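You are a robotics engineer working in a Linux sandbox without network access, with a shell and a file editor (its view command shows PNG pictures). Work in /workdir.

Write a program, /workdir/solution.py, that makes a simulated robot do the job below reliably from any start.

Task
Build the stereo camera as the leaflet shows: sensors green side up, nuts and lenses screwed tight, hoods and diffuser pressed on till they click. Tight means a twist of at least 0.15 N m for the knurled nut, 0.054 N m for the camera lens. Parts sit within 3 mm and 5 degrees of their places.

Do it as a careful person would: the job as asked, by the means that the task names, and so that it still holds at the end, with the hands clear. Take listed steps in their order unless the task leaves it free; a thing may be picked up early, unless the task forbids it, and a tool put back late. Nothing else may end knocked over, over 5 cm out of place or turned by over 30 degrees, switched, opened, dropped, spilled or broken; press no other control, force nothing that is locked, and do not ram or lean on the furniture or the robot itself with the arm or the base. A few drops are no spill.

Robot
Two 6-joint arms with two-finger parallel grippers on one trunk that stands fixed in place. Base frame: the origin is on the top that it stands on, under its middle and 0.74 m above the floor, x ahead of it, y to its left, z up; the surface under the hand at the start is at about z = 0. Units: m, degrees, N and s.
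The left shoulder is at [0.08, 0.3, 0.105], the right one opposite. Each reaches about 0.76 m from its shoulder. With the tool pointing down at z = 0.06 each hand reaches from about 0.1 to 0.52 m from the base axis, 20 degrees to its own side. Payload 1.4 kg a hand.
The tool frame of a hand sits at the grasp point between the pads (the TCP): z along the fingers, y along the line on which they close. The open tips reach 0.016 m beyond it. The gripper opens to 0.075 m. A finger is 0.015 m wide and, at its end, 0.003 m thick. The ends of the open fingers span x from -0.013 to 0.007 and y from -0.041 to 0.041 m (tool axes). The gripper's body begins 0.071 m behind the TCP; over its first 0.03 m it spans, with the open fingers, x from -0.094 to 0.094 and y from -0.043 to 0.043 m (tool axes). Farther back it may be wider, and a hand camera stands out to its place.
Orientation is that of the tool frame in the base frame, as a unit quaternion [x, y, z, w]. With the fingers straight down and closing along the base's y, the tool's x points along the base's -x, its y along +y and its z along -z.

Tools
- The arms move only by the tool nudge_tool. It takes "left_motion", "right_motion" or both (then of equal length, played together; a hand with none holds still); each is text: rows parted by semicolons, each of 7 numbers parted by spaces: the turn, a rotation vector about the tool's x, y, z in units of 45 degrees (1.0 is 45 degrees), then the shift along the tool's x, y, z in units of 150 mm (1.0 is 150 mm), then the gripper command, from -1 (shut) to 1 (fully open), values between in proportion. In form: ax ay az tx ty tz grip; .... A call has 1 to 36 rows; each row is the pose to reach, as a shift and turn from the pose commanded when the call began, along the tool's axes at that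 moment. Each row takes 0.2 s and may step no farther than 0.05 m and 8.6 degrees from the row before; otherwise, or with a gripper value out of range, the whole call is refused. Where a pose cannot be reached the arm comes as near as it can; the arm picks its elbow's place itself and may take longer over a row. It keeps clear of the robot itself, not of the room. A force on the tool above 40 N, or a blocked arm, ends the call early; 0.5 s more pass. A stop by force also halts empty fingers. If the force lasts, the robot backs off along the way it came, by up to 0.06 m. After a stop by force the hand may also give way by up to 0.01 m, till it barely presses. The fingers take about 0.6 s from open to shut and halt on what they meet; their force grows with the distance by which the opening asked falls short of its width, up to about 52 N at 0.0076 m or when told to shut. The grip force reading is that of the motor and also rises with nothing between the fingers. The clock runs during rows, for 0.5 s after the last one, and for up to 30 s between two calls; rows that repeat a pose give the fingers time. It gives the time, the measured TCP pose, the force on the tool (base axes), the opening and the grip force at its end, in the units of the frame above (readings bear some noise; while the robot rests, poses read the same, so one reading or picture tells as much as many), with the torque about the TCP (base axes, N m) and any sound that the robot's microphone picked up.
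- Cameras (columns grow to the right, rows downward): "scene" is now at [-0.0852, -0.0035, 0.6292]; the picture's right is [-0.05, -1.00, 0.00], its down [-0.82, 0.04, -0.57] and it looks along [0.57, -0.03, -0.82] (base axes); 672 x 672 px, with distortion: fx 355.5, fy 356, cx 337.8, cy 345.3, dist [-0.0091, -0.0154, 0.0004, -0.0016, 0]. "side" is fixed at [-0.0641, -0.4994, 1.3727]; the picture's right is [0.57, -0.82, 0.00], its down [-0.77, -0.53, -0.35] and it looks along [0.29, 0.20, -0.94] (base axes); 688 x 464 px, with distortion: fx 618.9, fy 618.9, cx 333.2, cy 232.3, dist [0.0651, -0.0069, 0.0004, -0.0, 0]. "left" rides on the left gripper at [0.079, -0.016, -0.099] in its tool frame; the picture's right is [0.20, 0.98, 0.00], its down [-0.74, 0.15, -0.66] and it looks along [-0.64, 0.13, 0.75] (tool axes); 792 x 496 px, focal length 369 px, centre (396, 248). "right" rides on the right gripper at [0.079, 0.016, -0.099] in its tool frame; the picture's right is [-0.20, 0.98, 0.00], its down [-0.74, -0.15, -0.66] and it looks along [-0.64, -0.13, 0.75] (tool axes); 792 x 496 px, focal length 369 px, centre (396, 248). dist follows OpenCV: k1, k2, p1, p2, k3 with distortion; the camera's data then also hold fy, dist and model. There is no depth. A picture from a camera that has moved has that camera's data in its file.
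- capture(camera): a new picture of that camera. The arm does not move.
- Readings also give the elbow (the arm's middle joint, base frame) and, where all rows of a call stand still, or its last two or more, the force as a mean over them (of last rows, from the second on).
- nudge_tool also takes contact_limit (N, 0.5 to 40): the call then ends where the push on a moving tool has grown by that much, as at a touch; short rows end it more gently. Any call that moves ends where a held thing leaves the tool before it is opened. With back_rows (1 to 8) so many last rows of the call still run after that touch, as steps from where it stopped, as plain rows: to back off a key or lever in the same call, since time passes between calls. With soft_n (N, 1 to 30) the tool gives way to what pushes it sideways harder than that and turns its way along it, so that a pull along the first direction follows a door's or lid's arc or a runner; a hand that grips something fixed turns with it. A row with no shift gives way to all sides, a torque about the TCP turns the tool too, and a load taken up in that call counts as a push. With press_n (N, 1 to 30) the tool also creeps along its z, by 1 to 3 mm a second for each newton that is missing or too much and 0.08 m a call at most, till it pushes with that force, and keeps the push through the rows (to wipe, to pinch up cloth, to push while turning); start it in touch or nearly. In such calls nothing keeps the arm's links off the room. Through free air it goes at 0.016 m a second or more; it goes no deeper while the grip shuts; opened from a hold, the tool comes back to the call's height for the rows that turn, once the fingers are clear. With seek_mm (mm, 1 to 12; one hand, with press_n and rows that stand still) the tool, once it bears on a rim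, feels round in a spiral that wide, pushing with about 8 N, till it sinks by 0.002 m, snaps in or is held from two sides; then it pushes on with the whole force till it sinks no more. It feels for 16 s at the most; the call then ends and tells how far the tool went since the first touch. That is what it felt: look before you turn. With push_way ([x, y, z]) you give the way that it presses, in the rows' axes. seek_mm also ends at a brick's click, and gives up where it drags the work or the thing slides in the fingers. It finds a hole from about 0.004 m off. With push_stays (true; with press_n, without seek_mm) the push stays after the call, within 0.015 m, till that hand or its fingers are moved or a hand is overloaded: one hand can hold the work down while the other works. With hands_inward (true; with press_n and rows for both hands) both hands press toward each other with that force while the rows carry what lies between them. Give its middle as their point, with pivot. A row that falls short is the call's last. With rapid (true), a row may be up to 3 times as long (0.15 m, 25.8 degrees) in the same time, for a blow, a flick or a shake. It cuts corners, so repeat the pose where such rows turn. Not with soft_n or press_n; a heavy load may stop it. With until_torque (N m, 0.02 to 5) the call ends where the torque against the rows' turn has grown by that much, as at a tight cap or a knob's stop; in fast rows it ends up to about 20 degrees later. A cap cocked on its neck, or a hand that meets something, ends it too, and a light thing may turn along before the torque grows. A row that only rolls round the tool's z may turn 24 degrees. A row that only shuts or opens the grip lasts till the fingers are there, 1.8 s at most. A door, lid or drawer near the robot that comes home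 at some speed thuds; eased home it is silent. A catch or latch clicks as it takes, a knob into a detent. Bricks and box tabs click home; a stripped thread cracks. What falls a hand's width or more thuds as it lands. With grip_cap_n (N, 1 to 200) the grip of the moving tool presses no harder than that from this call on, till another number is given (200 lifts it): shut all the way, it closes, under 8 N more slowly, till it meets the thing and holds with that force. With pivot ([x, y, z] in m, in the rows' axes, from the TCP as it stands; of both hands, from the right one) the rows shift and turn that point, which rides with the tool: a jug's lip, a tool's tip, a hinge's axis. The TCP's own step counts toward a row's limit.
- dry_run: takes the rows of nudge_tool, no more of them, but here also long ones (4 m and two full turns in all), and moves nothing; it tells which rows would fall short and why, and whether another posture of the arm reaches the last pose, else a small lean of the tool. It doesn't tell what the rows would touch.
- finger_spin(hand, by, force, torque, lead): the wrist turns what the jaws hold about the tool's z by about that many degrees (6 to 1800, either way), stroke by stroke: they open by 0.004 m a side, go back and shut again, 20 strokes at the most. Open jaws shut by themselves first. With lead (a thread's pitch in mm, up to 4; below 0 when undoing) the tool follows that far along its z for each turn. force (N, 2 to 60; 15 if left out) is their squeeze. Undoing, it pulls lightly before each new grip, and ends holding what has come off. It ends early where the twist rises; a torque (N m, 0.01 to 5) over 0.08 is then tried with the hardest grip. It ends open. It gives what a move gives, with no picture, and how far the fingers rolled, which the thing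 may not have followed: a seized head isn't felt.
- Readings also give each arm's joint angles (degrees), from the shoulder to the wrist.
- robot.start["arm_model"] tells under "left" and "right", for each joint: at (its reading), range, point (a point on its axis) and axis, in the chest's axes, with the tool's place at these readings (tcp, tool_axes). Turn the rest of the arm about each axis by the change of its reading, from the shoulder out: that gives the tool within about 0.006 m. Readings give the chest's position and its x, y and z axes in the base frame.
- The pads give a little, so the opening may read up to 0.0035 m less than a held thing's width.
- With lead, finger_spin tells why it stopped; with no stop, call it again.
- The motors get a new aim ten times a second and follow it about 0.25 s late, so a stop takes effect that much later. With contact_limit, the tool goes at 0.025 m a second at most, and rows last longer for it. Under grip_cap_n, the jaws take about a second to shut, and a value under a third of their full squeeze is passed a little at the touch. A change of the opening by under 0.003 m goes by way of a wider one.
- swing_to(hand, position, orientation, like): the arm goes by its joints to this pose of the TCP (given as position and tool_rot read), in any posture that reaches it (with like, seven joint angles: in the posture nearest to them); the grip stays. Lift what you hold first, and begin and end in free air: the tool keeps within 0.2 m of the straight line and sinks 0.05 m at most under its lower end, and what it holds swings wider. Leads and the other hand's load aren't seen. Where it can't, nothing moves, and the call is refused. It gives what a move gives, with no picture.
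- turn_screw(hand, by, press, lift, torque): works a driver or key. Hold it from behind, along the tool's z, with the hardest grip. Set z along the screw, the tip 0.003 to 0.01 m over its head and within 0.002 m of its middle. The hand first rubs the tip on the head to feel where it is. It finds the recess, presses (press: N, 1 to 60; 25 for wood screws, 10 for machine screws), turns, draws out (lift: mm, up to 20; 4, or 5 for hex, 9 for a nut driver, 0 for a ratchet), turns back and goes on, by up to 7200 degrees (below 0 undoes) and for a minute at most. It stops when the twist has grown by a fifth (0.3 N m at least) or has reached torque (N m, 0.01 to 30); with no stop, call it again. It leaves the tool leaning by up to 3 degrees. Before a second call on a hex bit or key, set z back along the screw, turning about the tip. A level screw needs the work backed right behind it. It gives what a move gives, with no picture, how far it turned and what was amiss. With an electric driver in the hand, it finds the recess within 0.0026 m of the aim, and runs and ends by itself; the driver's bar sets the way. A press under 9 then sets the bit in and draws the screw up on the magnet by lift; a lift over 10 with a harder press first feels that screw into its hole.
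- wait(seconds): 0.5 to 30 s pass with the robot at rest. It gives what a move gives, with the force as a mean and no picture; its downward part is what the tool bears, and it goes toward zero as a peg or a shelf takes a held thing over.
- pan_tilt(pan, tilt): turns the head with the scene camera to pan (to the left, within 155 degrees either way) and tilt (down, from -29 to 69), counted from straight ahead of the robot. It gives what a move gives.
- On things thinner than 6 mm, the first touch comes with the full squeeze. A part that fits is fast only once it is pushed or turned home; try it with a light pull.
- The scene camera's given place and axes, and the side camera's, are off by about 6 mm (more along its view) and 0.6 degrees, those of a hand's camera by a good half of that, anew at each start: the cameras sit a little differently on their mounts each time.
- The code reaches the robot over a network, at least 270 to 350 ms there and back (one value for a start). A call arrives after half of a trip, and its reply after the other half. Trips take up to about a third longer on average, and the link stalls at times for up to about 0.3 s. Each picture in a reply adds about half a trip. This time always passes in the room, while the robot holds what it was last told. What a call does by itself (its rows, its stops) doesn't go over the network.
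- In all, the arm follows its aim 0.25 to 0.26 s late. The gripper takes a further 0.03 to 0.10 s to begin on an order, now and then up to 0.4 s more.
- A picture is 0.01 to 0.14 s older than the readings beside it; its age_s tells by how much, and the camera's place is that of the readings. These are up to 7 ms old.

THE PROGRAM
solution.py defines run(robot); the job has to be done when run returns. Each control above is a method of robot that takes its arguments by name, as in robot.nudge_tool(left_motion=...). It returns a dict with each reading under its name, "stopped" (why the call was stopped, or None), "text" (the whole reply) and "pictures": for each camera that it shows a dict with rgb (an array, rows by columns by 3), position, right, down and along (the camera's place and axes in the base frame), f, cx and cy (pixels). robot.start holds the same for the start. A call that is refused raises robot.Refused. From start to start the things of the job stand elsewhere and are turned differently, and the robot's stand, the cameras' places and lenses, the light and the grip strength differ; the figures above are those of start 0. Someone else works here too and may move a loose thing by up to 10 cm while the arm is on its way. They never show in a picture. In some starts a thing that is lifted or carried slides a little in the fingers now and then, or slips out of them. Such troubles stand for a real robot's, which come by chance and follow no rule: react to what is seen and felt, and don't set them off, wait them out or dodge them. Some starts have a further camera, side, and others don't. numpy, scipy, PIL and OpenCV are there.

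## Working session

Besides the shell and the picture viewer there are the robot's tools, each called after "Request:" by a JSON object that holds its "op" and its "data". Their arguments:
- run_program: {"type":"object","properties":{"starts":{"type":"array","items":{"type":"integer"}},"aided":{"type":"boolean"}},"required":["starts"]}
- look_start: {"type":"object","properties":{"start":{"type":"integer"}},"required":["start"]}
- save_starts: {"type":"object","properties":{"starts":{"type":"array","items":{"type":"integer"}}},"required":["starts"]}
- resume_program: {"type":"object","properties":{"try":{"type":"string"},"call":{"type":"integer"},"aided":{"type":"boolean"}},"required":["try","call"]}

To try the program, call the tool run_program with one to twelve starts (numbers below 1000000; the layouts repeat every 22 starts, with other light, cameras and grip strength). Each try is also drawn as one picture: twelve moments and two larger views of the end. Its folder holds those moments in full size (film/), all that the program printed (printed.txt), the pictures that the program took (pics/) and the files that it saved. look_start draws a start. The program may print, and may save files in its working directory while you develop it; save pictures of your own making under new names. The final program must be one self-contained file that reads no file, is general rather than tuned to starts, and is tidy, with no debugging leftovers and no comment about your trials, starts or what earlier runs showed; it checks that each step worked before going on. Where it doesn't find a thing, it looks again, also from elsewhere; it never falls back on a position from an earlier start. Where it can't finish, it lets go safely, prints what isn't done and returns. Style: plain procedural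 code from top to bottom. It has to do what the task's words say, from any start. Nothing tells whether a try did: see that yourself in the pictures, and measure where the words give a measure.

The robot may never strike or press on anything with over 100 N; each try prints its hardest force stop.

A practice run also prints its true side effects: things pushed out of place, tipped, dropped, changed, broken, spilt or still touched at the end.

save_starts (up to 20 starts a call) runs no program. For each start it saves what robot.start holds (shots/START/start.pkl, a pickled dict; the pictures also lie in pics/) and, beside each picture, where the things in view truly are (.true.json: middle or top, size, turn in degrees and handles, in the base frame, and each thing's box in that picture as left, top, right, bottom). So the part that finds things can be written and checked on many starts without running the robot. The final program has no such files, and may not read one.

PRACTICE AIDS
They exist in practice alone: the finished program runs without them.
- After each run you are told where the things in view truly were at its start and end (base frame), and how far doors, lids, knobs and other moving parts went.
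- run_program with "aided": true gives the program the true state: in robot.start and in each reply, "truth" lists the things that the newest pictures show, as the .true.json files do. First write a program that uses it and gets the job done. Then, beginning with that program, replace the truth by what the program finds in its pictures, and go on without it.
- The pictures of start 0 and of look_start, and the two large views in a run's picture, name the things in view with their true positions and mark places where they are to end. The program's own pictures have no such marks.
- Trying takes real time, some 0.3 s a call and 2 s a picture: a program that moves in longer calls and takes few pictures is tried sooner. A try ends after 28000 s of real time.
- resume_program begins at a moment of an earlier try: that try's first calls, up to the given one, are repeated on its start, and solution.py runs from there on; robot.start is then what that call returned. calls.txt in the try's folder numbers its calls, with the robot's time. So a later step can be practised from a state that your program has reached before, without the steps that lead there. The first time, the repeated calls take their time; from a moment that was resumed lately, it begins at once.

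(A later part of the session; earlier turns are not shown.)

```bash
cd /workdir && ls && ls src dev && wc -l src/*.py && cat solution.py && cat dev/wrap.py && cat dev/build.py
```

```text
dev
pics
runs
shots
solution.py
src
start0
view
dev:
__pycache__
ba0.pkl
ba0.py
ba1.pkl
build.py
core.py
dv.py
e1.pkl
e1.py
e2.py
e3.py
e4.py
e5.py
fit0.py
gm.py
ims.pkl
kin.py
lib0.py
mat.pkl
mat.py
montage.py
off.py
sh.py
sheet.py
sv.py
t_all.py
t_body.py
t_det.py
t_f.py
t_leaf.py
t_lens.py
t_map.py
t_pin.py
t_pl.py
t_plan.py
t_prof.py
t_ref.py
t_v.py
t_z.py
tm.py
truth.py
wrap.py
x1.py
x10.py
x11.py
x12.py
x2.py
x3.py
x4.py
x5.py
x6.py
x7.py
x8.py
x9.py

src:
a_base.py
b_parts.py
c_edges.py
d_motion.py
e_views.py
f_detect.py
g_space.py
h_survey.py
i_plan.py
j_steps.py
  203 src/a_base.py
  104 src/b_parts.py
  205 src/c_edges.py
  103 src/d_motion.py
  125 src/e_views.py
  217 src/f_detect.py
  202 src/g_space.py
  210 src/h_survey.py
  125 src/i_plan.py
  356 src/j_steps.py
 1850 total
import sys
sys.path.insert(0, "/workdir/dev")
import wrap
def run(robot):
    wrap.main(robot)
"""logging wrapper round core (development only)"""
import os
os.environ['OMP_NUM_THREADS']=os.environ['OPENBLAS_NUM_THREADS']='1'
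from dv import *
import resource,core,gzip,traceback,glob,json
cv2.setNumThreads(1)
G=Record(R=None,w=None,depth=0,stop=None)
def P(*a): print(f'[{G.R.n} {G.R.t:.0f}s]'+' '*G.depth,*a)
def f1(x): return '('+' '.join(f'{v:.1f}' for v in np.ravel(x))+')'
def hook(name,before=None,after=None):
    f=getattr(core,name)
    def g(*a,**k):
        if before: before(*a,**k)
        r=f(*a,**k)
        if after: after(r,*a,**k)
        return r
    setattr(core,name,g)
def ck(w,tag):
    r=w.robot; w.robot=None
    with gzip.open(f'w{G.R.n}.pkl.gz','wb',1) as f: pickle.dump(w,f)
    w.robot=r
def restore(path,robot):
    w=pickle.load(gzip.open(path,'rb')); w.robot=robot; by={s.kind.name:s for s in core.STEPS}; w.to_do=[(by[s.kind.name],p) for s,p in w.to_do]
    for t in w.things:
        if t.kind.name!='back plate' and t.kind.rest==core.KINDS[t.kind.name].rest: t.kind=core.KINDS[t.kind.name]
    w.__dict__.setdefault('failed',[])
    return w
def things(w):
    out=[]
    for t in w.things:
        d=[(length((T-t.spot.pose)[:2,3]),k.name) for k,T in G.true]; e,nm=min(d) if d else (0,'')
        out.append(f"{t.kind.name.split()[-1][:4]}{t.trust*100:.0f}"+(f':{e:.0f}' if nm==t.kind.name and e<40 else f'@{t.spot.pose[0,3]:.0f},{t.spot.pose[1,3]:.0f}'))
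    return ' '.join(out)
def tr(w,name):
    if not G.R.truth: return ''
    return ' '.join(f"T{f1(np.array(t['centre'])*1000)}y{t['yaw']:.0f}t{t['tilt']}" for t in tlist(G.R.truth) if NAMES.get(t['name'])==name)
def install():
    def b_build(w,step,place):
        G.w=w
        if G.stop and G.stop(w): raise SystemExit
        ck(w,''); P('=====',step.kind.name,place,f'cpu{time.process_time():.0f}',time.strftime('%H:%M'),f'{resource.getrusage(0).ru_maxrss//1024}MB')
    hook('build_in',b_build)
    hook('look_round',None,lambda r,w,**k: P('round',things(w),'leaflet',f1(w.leaflet[:2,3]),f'{yaw_of(w.leaflet)/DEG:.0f}'))
    hook('calibrate_arm',None,lambda r,w,a: P('calibrated',a.hand,f1(a.error[:10]/DEG),f1(a.error[10:13]),'mount',f1((a.mount-a.given_mount)[:3,3]),'misfit',f1(np.percentile(core.calibrate(w),[50,90,100]))))
    hook('observe',None,lambda r,w,v,**k: v.shot.owner.hand and P(' observe',v.shot.owner.hand,r,sum(t.shot is v.shot for t in w.things),'of',len(w.things)))
    hook('plan_pick',None,lambda p,w,s,pl: P(' plan',p.arm.hand,f'pitch {np.arccos(-p.tool[2,2])/DEG:.0f} q6 {core.joints_at(p.arm,p.tool)[5]/DEG:.0f} w{p.load.width} cost {p.cost:.1f}',p.direct,f1(p.tool[:3,3]),f'trust {p.thing.trust:.2f}'))
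    hook('pick',None,lambda p,w,s,pl: P(' picked',f'open {p.arm.opening:.1f} su {p.arm.load.support:.2f}',f1(v6(inverse(p.load.pose)@p.arm.load.pose))))
    def b_load(a,v): G.lp=a.load.pose
    hook('find_load',b_load,lambda r,a,v: P('  load',f1(v6(inverse(G.lp)@a.load.pose)),f'su {G.fit[1]:.2f}'))
    def a_fit(r,v,shape,T,sigma,others=(),**k):
        G.fit=r; G.sus=[] if shape[0].a>100 and len(shape)!=8 else getattr(G,'sus',[])+[r[1]]; caller=sys._getframe(2).f_code.co_name
        if v.shot.owner.hand and r[1]>.4:
            pickle.dump(dict(n=G.lastcap,caller=caller,shape=shape,T0=T,T=r[0],su=r[1],others=list(others),pose=v.pose,tool=v.tool,opening=v.opening,built=17-len(G.w.to_do) if G.w else 0),G.fits); G.fits.flush()
    hook('fit_shape',None,a_fit)
    hook('find_work',None,lambda r,w,v,g,o=(): G.quiet or P('  work',f1(v6(inverse(g)@r)),f'su {G.fit[1]:.2f}'))
    G.quiet=False
    def state(a,seat): return f1(v6(inverse(seat)@core.tool_pose(a)@a.load.pose))+' F'+f1(a.force)
    hook('line_up',None,lambda r,w,a,s,p: P('  lined',state(a,r),'cmd',f1((a.command-a.reading)[:3,3])))
    hook('lower',None,lambda r,w,a,seat,h,st: P(f'  lower {h:.1f}',state(a,seat)))
    hook('set_down',lambda *a: P(' set down'))
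    hook('search',lambda w,k: P(' search',k.name))
    def b_seen(*a): G.quiet=True
    def a_seen(r,w,a,s,p,h): G.quiet=False; P(f'  seen z {r[1]:.2f} su {max(G.sus):.2f}')
    hook('seen_in_seat',b_seen,a_seen)
    hook('plan_strokes',lambda w,*a: ck(w,''),lambda p,*a: P(' strokes',p.arm.hand,f'pitch {np.arccos(-p.load.pose[2,2])/DEG:.0f} span {p.span/DEG:.0f}'))
    hook('stroke',None,lambda r,w,a,*x: P('   stroke',f'{r[0]/DEG:.0f}',r[1],'M',a.torque,f'open {a.opening:.1f}'))
    def b_held(*a): G.quiet=True
    def a_held(r,w,a,s,p):
        G.quiet=False; T=G.view.tool@a.load.pose; off=(inverse(G.work@pose(p,0,s.home+s.stop*(s.fix=='screw')))@T)[:3,3]; ray=G.work[:3,:3].T@(T-G.view.pose)[:3,3]; ray/=length(ray)
        P('  held',r,f1(off),f'along {off@ray:.1f} across {length(np.cross(off,ray)):.1f}')
    hook('held_in_seat',b_held,a_held)
    hook('feel_in',None,lambda r,w,a,seat: P('  felt',state(a,seat)))
    def a_work(r,w,v,*a): G.work=r; G.view=v
    hook('find_work',None,a_work)
    hook('recover',lambda w: ck(w,''))
    init=core.Setback.__init__
    def new(s,*a): init(s,*a); P('SETBACK',*a,[f.name for f in traceback.extract_stack()[:-1] if f.name!='g'][-5:])
    core.Setback.__init__=new
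class Log(Rec):
    def __getattr__(s,k):
        f=getattr(s.r,k)
        def g(**kw):
            r=f(**kw); s.n+=1; s.last=r
            if k=='dry_run':
                if 'fall short' in r['text']: P('   dry',r['text'][-130:])
                return r
            s.t=r.get('time',s.t)
            if r.get('truth'):
                s.truth=r['truth']
                if s.n<70:
                    for t in tlist(s.truth):
                        if t['name'] in NAMES and not any(length((tpose(t)[1]-T)[:2,3])<5 for k_,T in G.true): G.true.append(tpose(t))
            extra={a:b for a,b in r.items() if a not in s.start and a not in('taken','stops so far') and 'allow a turn' not in a and a not in('truth','pictures') and 'mean force' not in a and not a.startswith('stop')}
            if (r.get('stopped') or extra) and 'seek_mm' not in kw or 'gave up' in str(r.get('stopped')): P('   !!',k,str(r.get('stopped'))[:110],str(extra)[:200])
            if k=='nudge_tool' and 'until_torque' not in kw and kw.get('left_motion',kw.get('right_motion')).count(';')==2 and sys._getframe(3).f_code.co_name in('stroke',):
                h='left' if 'left_motion' in kw else 'right'; P('   twist',r[h+'_wrist_torque'],r[h+'_opening'])
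            if 'left_opening' in r: G.op=[r['left_opening'],r['right_opening']]
            if k=='capture': G.lastcap=s.n; G.caps.write(json.dumps([s.n,kw['camera'],*G.op])+'\n'); G.caps.flush()
            return r
        return g
def main(robot,resume=None,stop=None,body=None):
    tofile(); R=G.R=Log(robot); G.true=[]; G.op=[robot.start['left_opening'],robot.start['right_opening']]; G.stop=stop; G.caps=open('caps.txt','w'); G.fits=open('fits.pkl','wb'); install()
    try:
        if resume:
            R.n=int(resume.split('/w')[-1].split('.')[0]); w=restore(resume,R); core.note(w,robot.start)
            if body: return body(w)
            core.new_world=lambda r: w; w.surveyed=True
        core.run(R)
    except SystemExit: pass
    except BaseException: traceback.print_exc(file=sys.stdout)
    P('end',f'cpu{time.process_time():.0f}')
import glob,sys
src=''.join(open(f).read() for f in sorted(glob.glob('/workdir/src/*.py')))
open('/workdir/dev/core.py','w').write(src)
if len(sys.argv)>1: open('/workdir/solution.py','w').write(src)
```

```bash
cd /workdir && cat src/a_base.py src/b_parts.py
```

```text
"""Builds the stereo camera from its loose parts with two arms.

Lengths are in mm and angles in radians, except where the robot is spoken to.
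Poses are 4 x 4 matrices. A part's frame has its origin in the middle of its
underside, z up and x along its long side.
"""
import math
from contextlib import suppress
from types import SimpleNamespace as Record

import cv2
import numpy as np
from scipy.spatial.transform import Rotation

DEG = np.pi / 180
UP = np.array([0.0, 0, 1])


class Setback(Exception):
    """Something did not go as planned, and the step has to be tried again."""


# ---------------------------------------------------------------- poses

def pose(x=0.0, y=0.0, z=0.0, yaw=0.0):
    c, s = np.cos(yaw), np.sin(yaw)
    return np.array([[c, -s, 0, x], [s, c, 0, y], [0, 0, 1, z], [0, 0, 0, 1.0]])


def frame(rotation, position):
    T = np.eye(4)
    T[:3, :3], T[:3, 3] = rotation, position
    return T


def inverse(T):
    return frame(T[:3, :3].T, -T[:3, :3].T @ T[:3, 3])


def turn(vector):
    return cv2.Rodrigues(np.array(vector, float))[0]


def about(axis, angle):
    """The rotation about the x, y or z axis (0, 1, 2)."""
    R, i, j = np.eye(3), (axis + 1) % 3, (axis + 2) % 3
    R[i, i] = R[j, j] = math.cos(angle)
    R[j, i] = math.sin(angle)
    R[i, j] = -R[j, i]
    return R


def twist(v):
    """The pose for a shift v[:3] and a rotation vector v[3:]."""
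    return frame(turn(v[3:]), v[:3])


def untwist(T):
    return np.r_[T[:3, 3], Rotation.from_matrix(T[:3, :3]).as_rotvec()]


def apply(T, points):
    return np.asarray(points, float) @ T[:3, :3].T + T[:3, 3]


def yaw_of(T):
    return np.arctan2(T[1, 0], T[0, 0])


def wrap(angle, period=2 * np.pi):
    return (angle + period / 2) % period - period / 2


def length(v):
    return np.linalg.norm(v, axis=-1)


def apart(A, B):
    """Distance and angle between two poses."""
    cosine = (np.sum(A[:3, :3] * B[:3, :3]) - 1) / 2
    return length(A[:3, 3] - B[:3, 3]), np.arccos(np.clip(cosine, -1, 1))


def raised(T, height):
    return pose(z=height) @ T


# ---------------------------------------------------------------- the arms

SIDE = {"left": 1, "right": -1}
DOWN = np.diag([-1.0, 1, -1, 1])
UPPER_ARM, FOREARM, WRIST_DROP = 264.0, np.array([245.0, 0, 60]), 74.0
WRIST_TO_TCP = np.array([44.0, 0, 166.3])
JOINT_RANGE = DEG * np.array([[-145, -85, -64, -176, -86, -116], [145, 115, 83, -3, 86, 116]])
TIP = 15.5  # the fingertips, beyond the TCP
ARM_ERROR = np.r_[np.full(6, 2 * DEG), np.full(4, 0.4 * DEG), 5, 5, 4, np.full(3, 0.6 * DEG)]


def arm_base(hand):
    return np.array([60.0, 300.0 * SIDE[hand], 105.0])


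def chain(hand, q):
    """The tool's pose, and a point on and the direction of each joint's axis."""
    yawed = about(2, q[0])
    upper, fore, wrist = (yawed @ about(1, a) for a in np.cumsum(q[1:4]))
    rolled = wrist @ about(0, q[4])
    tool = rolled @ about(2, q[5]) @ DOWN[:3, :3]
    points = np.cumsum([arm_base(hand), 20 * yawed[:, 0], UPPER_ARM * upper[:, 2],
                        fore @ FOREARM, -WRIST_DROP * wrist[:, 2], (0, 0, 0)], axis=0)
    axes = np.array([(0, 0, 1), *[yawed[:, 1]] * 3, wrist[:, 0], rolled[:, 2]])
    return frame(tool, points[5] + tool @ WRIST_TO_TCP), points, axes


def joints_for(hand, T):
    """Joint angles that put the tool at T; NaN where the arm is too short."""
    d = T[:3, 3] - T[:3, :3] @ WRIST_TO_TCP - arm_base(hand)
    yaw = np.arctan2(d[1], d[0])
    M = about(2, -yaw) @ T[:3, :3] @ DOWN[:3, :3]
    pitch = np.arctan2(M[0, 2], M[2, 2])
    x = np.hypot(d[0], d[1]) - 20 + WRIST_DROP * np.sin(pitch)
    z = d[2] + WRIST_DROP * np.cos(pitch)
    span = np.hypot(x, z)
    cosine = (UPPER_ARM ** 2 + span ** 2 - FOREARM @ FOREARM) / (2 * UPPER_ARM * span)
    if abs(cosine) > 0.995:
        return np.full(6, np.nan)
    upper = np.arctan2(x, z) - np.arccos(cosine)
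    fore = np.arctan2(FOREARM[2], FOREARM[0]) - np.arctan2(z - UPPER_ARM * np.cos(upper),
                                                           x - UPPER_ARM * np.sin(upper))
    return np.array([yaw, upper, fore - upper, pitch - fore,
                     -np.arcsin(np.clip(M[1, 2], -1, 1)), np.arctan2(M[1, 0], M[1, 1])])


def slack(q):
    """How far the nearest joint is from the end of its range."""
    return -np.pi if np.isnan(q[0]) else np.minimum(q - JOINT_RANGE[0], JOINT_RANGE[1] - q).min()


def gravity_load(hand, q):
    """Torque of the arm's weight (N m) on the four joints that bear it."""
    T, points, axes = chain(hand, q)
    middles = np.array([*(points[1:4] + points[2:5]) / 2, points[4],
                        points[4] + T[:3, :3] @ (10, 0, 70)])
    weights = np.triu(np.tile([1.3, 1.0, 0.45, 0.35, 0.7], (4, 1))) * 0.00981
    levers = weights @ middles - weights.sum(1)[:, None] * points[1:5]
    return axes[1:5, 1] * levers[:, 0] - axes[1:5, 0] * levers[:, 1]


def true_chain(arm, q, load):
    """chain() with the arm's errors: joint offsets, sag under load and its base's place."""
    T, points, axes = chain(arm.hand, q + arm.error[:6] + np.r_[0, arm.error[6:10] * load, 0])
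    home = pose(*arm_base(arm.hand))
    base = home @ twist(arm.error[10:]) @ inverse(home)
    return base @ T, apply(base, points), axes @ base[:3, :3].T


def true_pose(arm, reading):
    q = joints_for(arm.hand, reading)
    return true_chain(arm, q, gravity_load(arm.hand, q))[0]


def reading_for(arm, T):
    """What the tool reads when it truly is at T."""
    reading = T
    for _ in range(3):
        if np.isnan(joints_for(arm.hand, reading)[0]):
            break
        reading = reading @ inverse(true_pose(arm, reading)) @ T
    return reading


def joints_at(arm, T):
    """What the joints read when the tool truly is at T."""
    return joints_for(arm.hand, reading_for(arm, T))


def tool_down(x, y, z, yaw, pitch=0.0):
    """Fingers down, leaning forward by pitch; at yaw 0 the hand's camera looks along +x."""
    return pose(x, y, z, yaw) @ twist((0, 0, 0, 0, -pitch, 0)) @ DOWN


def beads(a, b, count, radius):
    return np.c_[np.linspace(a, b, count), np.full(count, radius)]


def arm_balls(hand, q):
    """Balls (x, y, z, radius) round an arm's links, from its foot to its hand's motor."""
    T, points, axes = chain(hand, q)
    forearm = about(2, q[0]) @ about(1, q[1] + q[2])
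    return np.vstack([beads(arm_base(hand) - (0, 0, 70), points[1], 2, 48), beads(points[1], points[2], 7, 45)[1:],
                      beads(points[2] + 60 * forearm[:, 2], points[3], 7, 42),
                      beads(points[4] + 45 * axes[4], points[4], 2, 38), (*apply(T, (-44, 0, -120)), 35)])


def robot_balls(hand, q, opening=75):
    """Balls round an arm and its hand."""
    hand_balls = np.array([(86, 0, -106, 30), (35, 0, -115, 22)]
                          + [(x, side * (opening / 2 + y), z, r) for side in (-1, 1)
                             for x, y, z, r in ((-70, 0, -70, 38), (-20, 0, -65, 38), (-12, 5, -25, 27), (0, 0, 2, 16))])
    return np.vstack([arm_balls(hand, q), np.c_[apply(chain(hand, q)[0], hand_balls[:, :3]), hand_balls[:, 3]]])


MAST = np.vstack([(0, 0, 10, 56), (0, 0, 45, 45), beads((-10, 0, 75), (-150, 0, 540), 20, 27)])


# ---------------------------------------------------------------- the parts

# Colours, as ranges of brightness, redness and greenness (logarithms, against the table's).
ANY = None
COLOURS = {
    "table": [(-0.6, 0.35, -0.06, 0.07, -0.03, 0.03)],
    "steel": [(-0.9, 1.3, 0.17, 0.42, -0.1, 0.0)],
    "mirror": [(-0.9, -0.25, -0.05, 0.3, -0.07, 0.02)],
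    "dark": [(-3, -0.8, -0.2, 0.35, -0.14, 0.05), (-0.8, -0.4, 0.12, 0.3, -0.1, 0.0)],
    "hole": [(-3, 0.1, -0.2, 0.6, -0.2, 0.1)],
    "white": [(0.25, 1.3, 0.25, 0.5, -0.07, 0.01)],
    "shade": [(-0.5, 0.7, 0.15, 0.5, -0.07, 0.01)],
    "paper": [(0.1, 0.9, 0.28, 0.45, -0.07, 0.0)],
    "green": [(-1.1, 0.3, -0.25, 0.5, 0.1, 0.7)],
    "teal": [(-0.6, 0.3, -0.85, -0.1, 0.15, 0.55), (0.5, 1.0, 0.0, 0.4, -0.07, 0.2)],
    "blue": [(-1.3, 0.1, -0.8, -0.25, -0.11, 0.02)],
    "glass": [(-1.4, -0.3, -0.6, -0.12, -0.2, -0.07)],
    "brass": [(-1.3, 0.8, 0.45, 1.9, 0.08, 0.45)],
    "gleam": [(-1.3, 0.8, 0.45, 1.9, 0.08, 0.45), (0.3, 1.3, 0.2, 0.9, -0.07, 0.2)],
    "orange": [(-1.0, 0.3, 1.35, 2.4, 0.0, 0.35)],
    "wood": [(-1.2, 0.4, 0.5, 1.3, -0.05, 0.1)],
}


def box(x, y, z0, z1, half_x, half_y, top, side=None):
    return Record(kind="box", x=x, y=y, z0=z0, z1=z1, a=half_x, b=half_y, top=top, side=side or top)


def rod(x, y, z0, z1, radius, top, side=None):
    return Record(kind="rod", x=x, y=y, z0=z0, z1=z1, a=radius, b=radius, top=top, side=side or top)


def disc(x, z, radius, colour):
    return rod(x, 0, z, z, radius, colour)


def square(z, half, colour):
    return box(0, 0, z, z, half, half, colour)


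def kind_of(name, colour, shape, rest=0.0, period=None):
    """rest is the height at which such a part lies ready, period the turn that maps it onto itself."""
    return Record(name=name, colour=colour, shape=shape, rest=rest, period=period,
                  height=max(e.z1 for e in shape), width=2 * max(e.b for e in shape),
                  radius=max(np.hypot(e.a, e.b) if e.kind == "box" else e.a for e in shape))


KINDS = {k.name: k for k in [
    kind_of("back plate", "steel",
            [box(0, 0, 1, 7.4, 125.3, 27.1, "steel"), square(10.2, 17.4, "steel"), square(12.8, 19, "steel"),
             *[rod(x, 0, 8, 28, 1.4, "steel") for x in (-75, -45, 45, 75)],
             *[rod(x, 0, 8, 54, 2.4, "steel") for x in (-108, 108)]], period=np.pi),
    kind_of("sensor board", "green",
            [box(0, 0, 0.4, 7.6, 19.9, 17.9, "green", ANY), box(0, 0, 8, 8, 5.5, 4.5, ANY),
             disc(-15, 7.7, 1.9, ANY), disc(15, 7.7, 1.9, ANY)], period=np.pi),
    kind_of("light filter", "white",
            [box(0, 0, 0.3, 3.6, 20, 12, "white", ANY), disc(0, 4, 7.9, "teal"),
             disc(-15, 3.8, 1.9, ANY), disc(15, 3.8, 1.9, ANY)], rest=14, period=np.pi),
    kind_of("lens holder", "dark",
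            [box(0, 0, 0.3, 3.6, 19.9, 6.9, "dark"), disc(-15, 3.7, 2, "dark"), disc(15, 3.7, 2, "dark"),
             rod(0, 0, 0, 23.9, 10.45, "dark"), disc(0, 24, 6.2, "dark")], period=np.pi),
    kind_of("projector", "blue",
            [box(0, 0, 0.7, 25.9, 17, 17, "blue"), rod(0, 0, 25.9, 44.9, 8.9, ANY),
             disc(0, 46, 7.95, ANY), disc(0, 46, 5, ANY)], period=np.pi / 2),
    kind_of("spacer", "brass", [rod(0, 0, 0, 29, 7.9, "gleam", "brass"), disc(0, 29, 2.8, ANY)]),
    kind_of("front plate", "orange",
            [box(0, 0, 0.1, 4.9, 125.8, 27.8, "orange"), disc(0, 5, 9.9, ANY),
             *[e for s in (-1, 1) for e in (disc(108 * s, 5, 3, ANY), rod(60 * s, 0, 5, 9, 17.95, "orange"),
                                            disc(60 * s, 9.1, 15.3, ANY))]], rest=14, period=np.pi),
    kind_of("nut", "steel", [rod(0, 0, 5.1, 15, 12, "steel", "mirror"), disc(0, 15, 2.65, "hole")]),
    kind_of("lens", "dark", [rod(0, 0, 13.9, 32.6, 13.5, "dark"), rod(0, 0, 10.2, 13.9, 13.6, ANY),
                             rod(0, 0, 6, 10, 12.2, "dark"), rod(0, 0, 0, 6, 6, ANY), disc(0, 33, 10.1, "glass")]),
    kind_of("hood", "dark", [rod(0, 0, 0.2, 36, 21.45, "dark"), disc(0, 36, 18, ANY)]),
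    kind_of("diffuser", "white", [rod(0, 0, 0, 12.2, 12.1, "white", "shade")]),
]}


def step_of(name, places, home, entry, tip, holds, fix=None, stop=0.0, lead=2.5, tight=None, squeeze=None):
    """places: along the back plate; home, entry: the height of the part's underside when it is home and when
    it first meets the work; tip: the fingertips' height on the part; holds: (yaw, width); stop: how far above
    home it stops by itself; lead: how far it must sink to be on its way; tight: N m as read at the wrist."""
    return Record(kind=KINDS[name], places=places, home=home, entry=entry, tip=tip, holds=holds,
                  fix=fix, stop=stop, lead=lead, tight=tight, squeeze=squeeze)


STEPS = [
    step_of("sensor board", (-60, 60), 8, 28, 1.5, [(0, 36), (90, 40)]),
    step_of("light filter", (-60, 60), 16, 28, 0.8, [(0, 24), (90, 40)]),
    step_of("lens holder", (-60, 60), 20, 28, 10, [(0, 21), (45, 21), (90, 21), (135, 21)]),
    step_of("projector", (0,), 8, 12, 12, [(0, 34)], lead=2),
    step_of("spacer", (-108, 108), 8, 54, 12, [(0, 16)]),
    step_of("front plate", (0,), 37, 54, -3, [(0, 55.6)]),
    step_of("nut", (-108, 108), 42, 54, 6, [(0, 24)], "screw", stop=5.6, tight=0.26, squeeze=40),
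    step_of("lens", (-60, 60), 37.7, 44, 17, [(0, 28)], "screw", stop=3.2, lead=1.5, tight=0.15, squeeze=25),
    step_of("hood", (-60, 60), 42, 71, 14, [(0, 42.8)], "click", stop=2),
    step_of("diffuser", (0,), 46, 54, 3, [(0, 24.2)], "click", stop=2),
]
ARM_FEET = [box(60, y, 0, 8, 37, 101, ANY) for y in (-300, 300)]


def shifted(shape, x, z):
    return [Record(**{**vars(e), "x": e.x + x, "z0": e.z0 + z, "z1": e.z1 + z}) for e in shape]
```

```bash
cd /workdir && cat src/j_steps.py
```

```text
# ---------------------------------------------------------------- handling parts

def make_way(world, arm):
    """Folds the other arm up."""
    for other in world.arms.values():
        if other is not arm:
            tuck(world, other)


def go_over(world, space, arm, T, opening=None, way=UP):
    """Brings the hand to free air over T; returns the poses that lead down to it."""
    poses = ladder(space, arm, T, hand_points(arm, opening or arm.opening, arm.load), way)
    if not poses:
        raise Setback("the place is out of reach")
    travel(world, space, arm, joints_at(arm, poses[-1]), opening)
    return poses[::-1]


def part_sigma(kind, place, angle):
    return place, place, place, angle, angle, 2 * angle if kind.period else 1e-3


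def approach(world, step, place):
    """Goes to a part and looks, till a plan holds on the spot; returns that plan and the poses down to it."""
    plan, tried = None, len(world.failed)
    for _ in range(5):
        del world.failed[tried:]
        for kind in (world.work_kind, step.kind):
            if not known(world, kind):
                search(world, kind)
        last, plan = plan, plan_pick(world, step, place)
        arm, world.failed[tried:] = plan.arm, [plan.tool]
        make_way(world, arm)
        poses = go_over(world, obstacles(world), arm, way_in(step, plan.tool)[-1], plan.load.width + ROOM, -plan.tool[:3, 2])
        if last and last.arm is arm and plan.thing.shot is view.shot and apart(last.tool, plan.tool)[0] < 25:
            return plan, poses
        view = look(world, arm)
        observe(world, view, around=(plan.tool[:3, 3], 150))
        if plan.thing.shot is not view.shot:
            forget(world, [plan.thing])
    raise Setback(f"no {step.kind.name} was where it seemed to be")


def pick(world, step, place):
    """Takes a part up; returns the plan by which it did."""
    plan, poses = approach(world, step, place)
    arm, kind = plan.arm, step.kind
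    follow(world, arm, poses, step=12)
    view = look(world, arm)
    T, support, _ = fit_shape(view, kind.shape, plan.thing.spot.pose @ plan.turned, table_sigma(kind, 5, 1), search=10)
    if support < 0.45:
        plan.thing.trust -= 0.2
        raise Setback(f"the {kind.name} is not clear from close by")
    T = pose(*T[:3, 3], yaw_of(T))
    grip, middle, clear = way_in(step, T @ inverse(plan.load.pose))
    follow(world, arm, [clear, middle, grip @ pose(z=-4)], step=6)
    follow(world, arm, [grip], step=1.5)
    settle(world, arm, grip, within=1.0)
    set_opening(world, arm, 0, grip_cap_n=200)
    if abs(arm.opening - plan.load.width + 1.5) > 3.5:
        set_opening(world, arm, plan.load.width + ROOM)
        raise Setback(f"the fingers did not shut on the {kind.name} as they should")
    view = look(world, arm)
    T, support, _ = fit_shape(view, kind.shape, T, table_sigma(kind, 2, 1), search=6)
    arm.load = Record(kind=kind, width=plan.load.width, pose=inverse(view.tool) @ T, support=support)
    forget(world, [plan.thing])
    world.failed.pop()
    follow(world, arm, [raised(grip, 10)], step=4)
    rise(world, obstacles(world), arm, -grip[:3, 2])
    return plan


def let_go(world, arm, way=UP, room=12):
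    """Opens the fingers and takes the hand out."""
    width, arm.load = arm.load.width, None
    set_opening(world, arm, width + room)
    rise(world, obstacles(world), arm, way)


def find_load(arm, view):
    """Measures how the part sits in the fingers; it may have slid."""
    load, T = arm.load, view.tool @ arm.load.pose
    best = fit_shape(view, load.kind.shape, T, part_sigma(load.kind, 1, DEG), search=6)
    if best[1] < 0.85 * load.support:
        for slide, tilt in ((0, 0), (4, 0), (8, 0), (2, -8), (2, 8), (4, -18), (4, 18)):
            slid = view.tool @ twist((0, 0, slide, 0, tilt * DEG, 0)) @ load.pose
            fit = fit_shape(view, load.kind.shape, slid, part_sigma(load.kind, 3, 4 * DEG), search=10)
            best = fit if fit[1] > best[1] + 0.03 else best
    load.pose = inverse(view.tool) @ best[0]
    return best[0]


def set_down(world, arm, step, seater):
    """Stands the held part on the table."""
    find_load(arm, look(world, arm))
    space = obstacles(world)
    grip = plan_drop(world, space, arm, step, seater)
    follow(world, arm, go_over(world, space, arm, grip @ pose(z=-10), way=-grip[:3, 2]), step=10)
    follow(world, arm, [raised(grip, 4), raised(grip, -2)], step=2)
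    T = tool_pose(arm) @ arm.load.pose
    kind = Record(**{**vars(step.kind), "rest": 0.0})
    world.things.append(Record(kind=kind, spot=Record(pose=pose(*T[:2, 3], 0, yaw_of(T))), trust=1.0, shot=None))
    let_go(world, arm, -grip[:3, 2], ROOM)


def find_work(world, view, guess, others=()):
    """The work's pose as a hand's camera sees it from close by."""
    for search_by in (10, 30):
        T, support, _ = fit_shape(view, world.work_kind.shape, guess, (4, 4, 1.5, 0.5 * DEG, 0.5 * DEG, 1.5 * DEG),
                                  others, search=search_by)
        if support > 0.65:
            for work in known(world, world.work_kind):
                work.spot = Record(pose=pose(*T[:2, 3], 0, yaw_of(T)))
            world.work_yaw = yaw_of(T)
            return T
    raise Setback("the work is not where it was")


def line_up(world, arm, step, place):
    """Brings the held part just over its seat; returns the pose that the part is to have."""
    space, work = obstacles(world), known(world, world.work_kind)[0].spot.pose
    cost, turned = best_seat(world, space, arm, step, place, arm.load)
    if cost == np.inf:
        set_down(world, arm, step, arm)
        raise Setback("the part cannot go in as it is held")
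    seat, lift = pose(place, 0, step.home) @ turned, step.entry - step.home

    def tool_at(height):
        return raised(work @ seat, height) @ inverse(arm.load.pose)

    def measure():
        view = look(world, arm)
        return find_work(world, view, work, [(step.kind.shape, find_load(arm, view))])

    if step.kind.radius > 50:
        asides = [pose(*offset * work[:3, 1]) @ tool_at(lift + 16) for offset in (-50, 50)]
        first = min(asides, key=lambda T: strain(space, arm, [T], hand_points(arm, arm.opening)))
    else:
        first = tool_at(lift + 9)
    follow(world, arm, go_over(world, space, arm, first), step=8)
    sag = max(0, (arm.command - arm.reading)[2, 3])
    work = measure()
    if step.kind.radius > 50:
        follow(world, arm, [within_reach(arm, tool_at(lift + 9 + sag))], step=8)
    else:
        follow(world, arm, [tool_at(lift + 4 + sag)], step=1.5)
        work = measure()
    follow(world, arm, [tool_at(lift + 2.5 + sag)], step=1.5)
    settle(world, arm, tool_at(lift + 2.5))
    return work @ seat


def height_over(arm, seat):
    """How far the held part is above its seat."""
    return (inverse(seat) @ tool_pose(arm) @ arm.load.pose)[2, 3]


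def lower(world, arm, seat, height, step):
    play(world, arm, [reading_for(arm, raised(seat, height) @ inverse(arm.load.pose))], step=step)


def feel_in(world, arm, seat):
    """Lets the robot feel round for the way in; returns the seat where the part has then got to."""
    play(world, arm, [arm.command] * 2, press_n=3, seek_mm=3, push_way=list(-arm.command[2, :3]))
    take_aim(world, arm)
    return pose(*(tool_pose(arm) @ arm.load.pose - seat)[:2, 3]) @ seat


def slide_in(world, arm, step, seat):
    """Slides the held part down as far as it goes by itself; returns the seat as felt, or None if it sticks."""
    lift = step.entry - step.home
    for depth, pace, enough in ((lift - 7, 1, lift - step.lead), (step.stop - 6, 3, step.stop + 2.5)):
        lower(world, arm, seat, depth, pace)
        if height_over(arm, seat) > enough:
            felt = feel_in(world, arm, seat)
            if height_over(arm, seat) > enough or apart(felt, seat)[0] > 5:
                return None
            seat = felt
    return seat


def held_in_seat(world, arm, step, place):
    """Whether a picture shows the held part in its seat. Pictures tell less along the line of sight."""
    view = look(world, arm)
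    T = find_load(arm, view)
    work = find_work(world, view, known(world, world.work_kind)[0].spot.pose, [(step.kind.shape, T)])
    off = T[:3, 3] - apply(work, (place, 0, step.home + step.stop * (step.fix == "screw")))
    sight = T[:3, 3] - view.pose[:3, 3]
    return length(np.cross(off, sight)) / length(sight) < 2.2 and length(off) < 5


def press_home(world, arm, seat, clicks):
    """Presses the held part down till it clicks."""
    for depth in (8, 12, 17, 24):
        if world.clicks == clicks:
            lower(world, arm, seat, -depth, 1.5)
    lower(world, arm, seat, -1, 4)


def start_thread(world, arm, step, seat):
    """Gives the held part a first turn, pressing lightly, so that its thread takes."""
    space, points = obstacles(world), hand_points(arm, arm.load.width + 12)
    poses = []
    for angle in np.arange(7.5, 121, 7.5) * DEG:
        T = raised(seat, step.stop) @ pose(yaw=-angle) @ inverse(arm.load.pose)
        if strain(space, arm, [T], points) == np.inf:
            break
        poses.append(raised(T, -4))
    if poses:
        follow(world, arm, poses + [raised(poses[-1], 3)])


def insert(world, arm, step, place):
    """Puts the held part in its seat and lets go of it."""
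    clicks = world.clicks
    for _ in range(4):
        seat = slide_in(world, arm, step, line_up(world, arm, step, place))
        if seat is None:
            continue
        if step.fix == "click":
            press_home(world, arm, seat, clicks)
        if step.fix == "screw":
            start_thread(world, arm, step, seat)
        if world.clicks > clicks if step.fix == "click" else held_in_seat(world, arm, step, place):
            world.placed = True
            return let_go(world, arm)
    raise Setback(f"the {step.kind.name} did not go in")


def seen_in_seat(world, arm, step, place, heights):
    """Looks at a part in its seat; returns the seat's pose and the part's height over it."""
    view, work = look(world, arm), known(world, world.work_kind)[0].spot.pose
    home = pose(place, 0, step.home)
    seat = find_work(world, view, work, [(step.kind.shape, raised(work @ home, np.mean(heights)))]) @ home
    sigma = (0.3, 0.3, 3, 0.3 * DEG, 0.3 * DEG, DEG if step.kind.period else 1e-3)
    others = [(world.work_kind.shape, seat @ inverse(home))]
    T, support, _ = max((fit_shape(view, step.kind.shape, raised(seat, z), sigma, others) for z in heights),
                        key=lambda fit: fit[1])
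    if support < 0.35:
        world.placed = False
        raise Setback(f"the {step.kind.name} is not in its seat")
    return seat, (inverse(seat) @ T)[2, 3]


def stroke(world, arm, step, tool_at, span, near_home):
    """Turns the gripped part by up to span; returns how far it did, and whether the part has come tight."""
    angles = np.linspace(0, span, 2 + int(span / ((7.5 if near_home else 15) * DEG)))[1:]
    if play(world, arm, [reading_for(arm, tool_at(angle)) for angle in angles],
            until_torque=step.tight / 2, rapid=not near_home):
        return span, arm.torque[2] >= step.tight
    turned = min(np.linspace(0, span, 200), key=lambda angle: apart(tool_at(angle), tool_pose(arm))[1])
    for turned in np.arange(turned, min(turned + 36 * DEG, span + 3 * DEG), 3 * DEG):
        follow(world, arm, [tool_at(turned)] * 3)
        if arm.torque[2] >= step.tight:
            return turned, True
    return turned, False


def screw_in(world, step, place):
    """Turns a part that sits on its thread down, stroke by stroke, till it is tight."""
    plan = plan_strokes(world, obstacles(world, idle=True), step, place)
    arm, opening, height = plan.arm, plan.load.width + 12, step.stop
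    seat = known(world, world.work_kind)[0].spot.pose @ pose(place, 0, step.home)

    def tool_at(angle):
        return raised(seat, height) @ pose(yaw=plan.start - angle) @ inverse(plan.load.pose)

    make_way(world, arm)
    over = raised(tool_at(0), step.kind.height - step.tip + 5)
    follow(world, arm, go_over(world, obstacles(world), arm, over, opening), step=10)
    seat, height = seen_in_seat(world, arm, step, place, np.arange(0, step.stop + 3, 2))
    follow(world, arm, [tool_at(0)], step=4)
    for _ in range(int(12 * 2 * np.pi / plan.span)):
        seat, height = seen_in_seat(world, arm, step, place, height + np.array([-1.5, 0, 1]))
        follow(world, arm, [tool_at(0)], step=2)
        settle(world, arm, tool_at(0), within=1.5)
        set_opening(world, arm, 0, grip_cap_n=step.squeeze)
        if arm.opening < plan.load.width - 6:
            raise Setback(f"the fingers missed the {step.kind.name}")
        turned, tight = stroke(world, arm, step, tool_at, plan.span, height < 1.8)
        set_opening(world, arm, opening)
        if tight and seen_in_seat(world, arm, step, place, (-1, 0, 1))[1] < 1:
            return
        follow(world, arm, [tool_at(angle) for angle in np.linspace(turned, 0, 2 + int(turned / (18 * DEG)))[1:]], rapid=True)
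    raise Setback(f"the {step.kind.name} did not come tight")


def mark_built(world, step, place):
    """Adds a part to the model of the work."""
    before = world.work_kind
    colour = "orange" if step.kind.name == "front plate" else before.colour
    world.work_kind = kind_of(before.name, colour, before.shape + shifted(step.kind.shape, place, step.home), period=np.pi)
    for work in known(world, before):
        work.kind = world.work_kind
    world.to_do.pop(0)


def build_in(world, step, place):
    """Fetches a part, puts it in its place and makes it fast."""
    while not world.placed:
        holding = [arm for arm in world.arms.values() if arm.load]
        if holding:
            insert(world, holding[0], step, place)
            if step.fix != "screw":
                seen_in_seat(world, holding[0], step, place, (0, 2))
        else:
            plan = pick(world, step, place)
            if not plan.direct:
                set_down(world, plan.arm, step, plan.seater)
    if step.fix == "screw":
        screw_in(world, step, place)
    world.placed = False
    mark_built(world, step, place)


def recover(world):
    """Takes the hands out of the way and looks at the table again."""
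    for arm in world.arms.values():
        if not arm.load and arm.opening < 60:
            set_opening(world, arm, arm.opening + 12)
        tuck(world, arm)
    look_round(world)


def stand_down(world):
    """Sets down what a hand still holds, folds the arms up and turns the head to the work."""
    for arm in world.arms.values():
        with suppress(Setback, world.robot.Refused):
            if arm.load:
                set_down(world, arm, world.to_do[0][0], arm)
        with suppress(Setback, world.robot.Refused):
            tuck(world, arm)
    for work in known(world, world.work_kind):
        world.robot.pan_tilt(pan=np.arctan2(work.spot.pose[1, 3], work.spot.pose[0, 3]) / DEG, tilt=58)


def run(robot):
    world, setbacks = new_world(robot), 0
    while world.to_do and setbacks < 6:
        try:
            if not world.surveyed:
                survey(world)
            elif setbacks:
                recover(world)
            build_in(world, *world.to_do[0])
            setbacks = 0
        except (Setback, robot.Refused) as setback:
            print("Setback:", setback)
            setbacks += 1
    stand_down(world)
    if world.to_do:
        print("Not done:", ", ".join(step.kind.name for step, _ in world.to_do))
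    else:
        print("The camera is built.")
```

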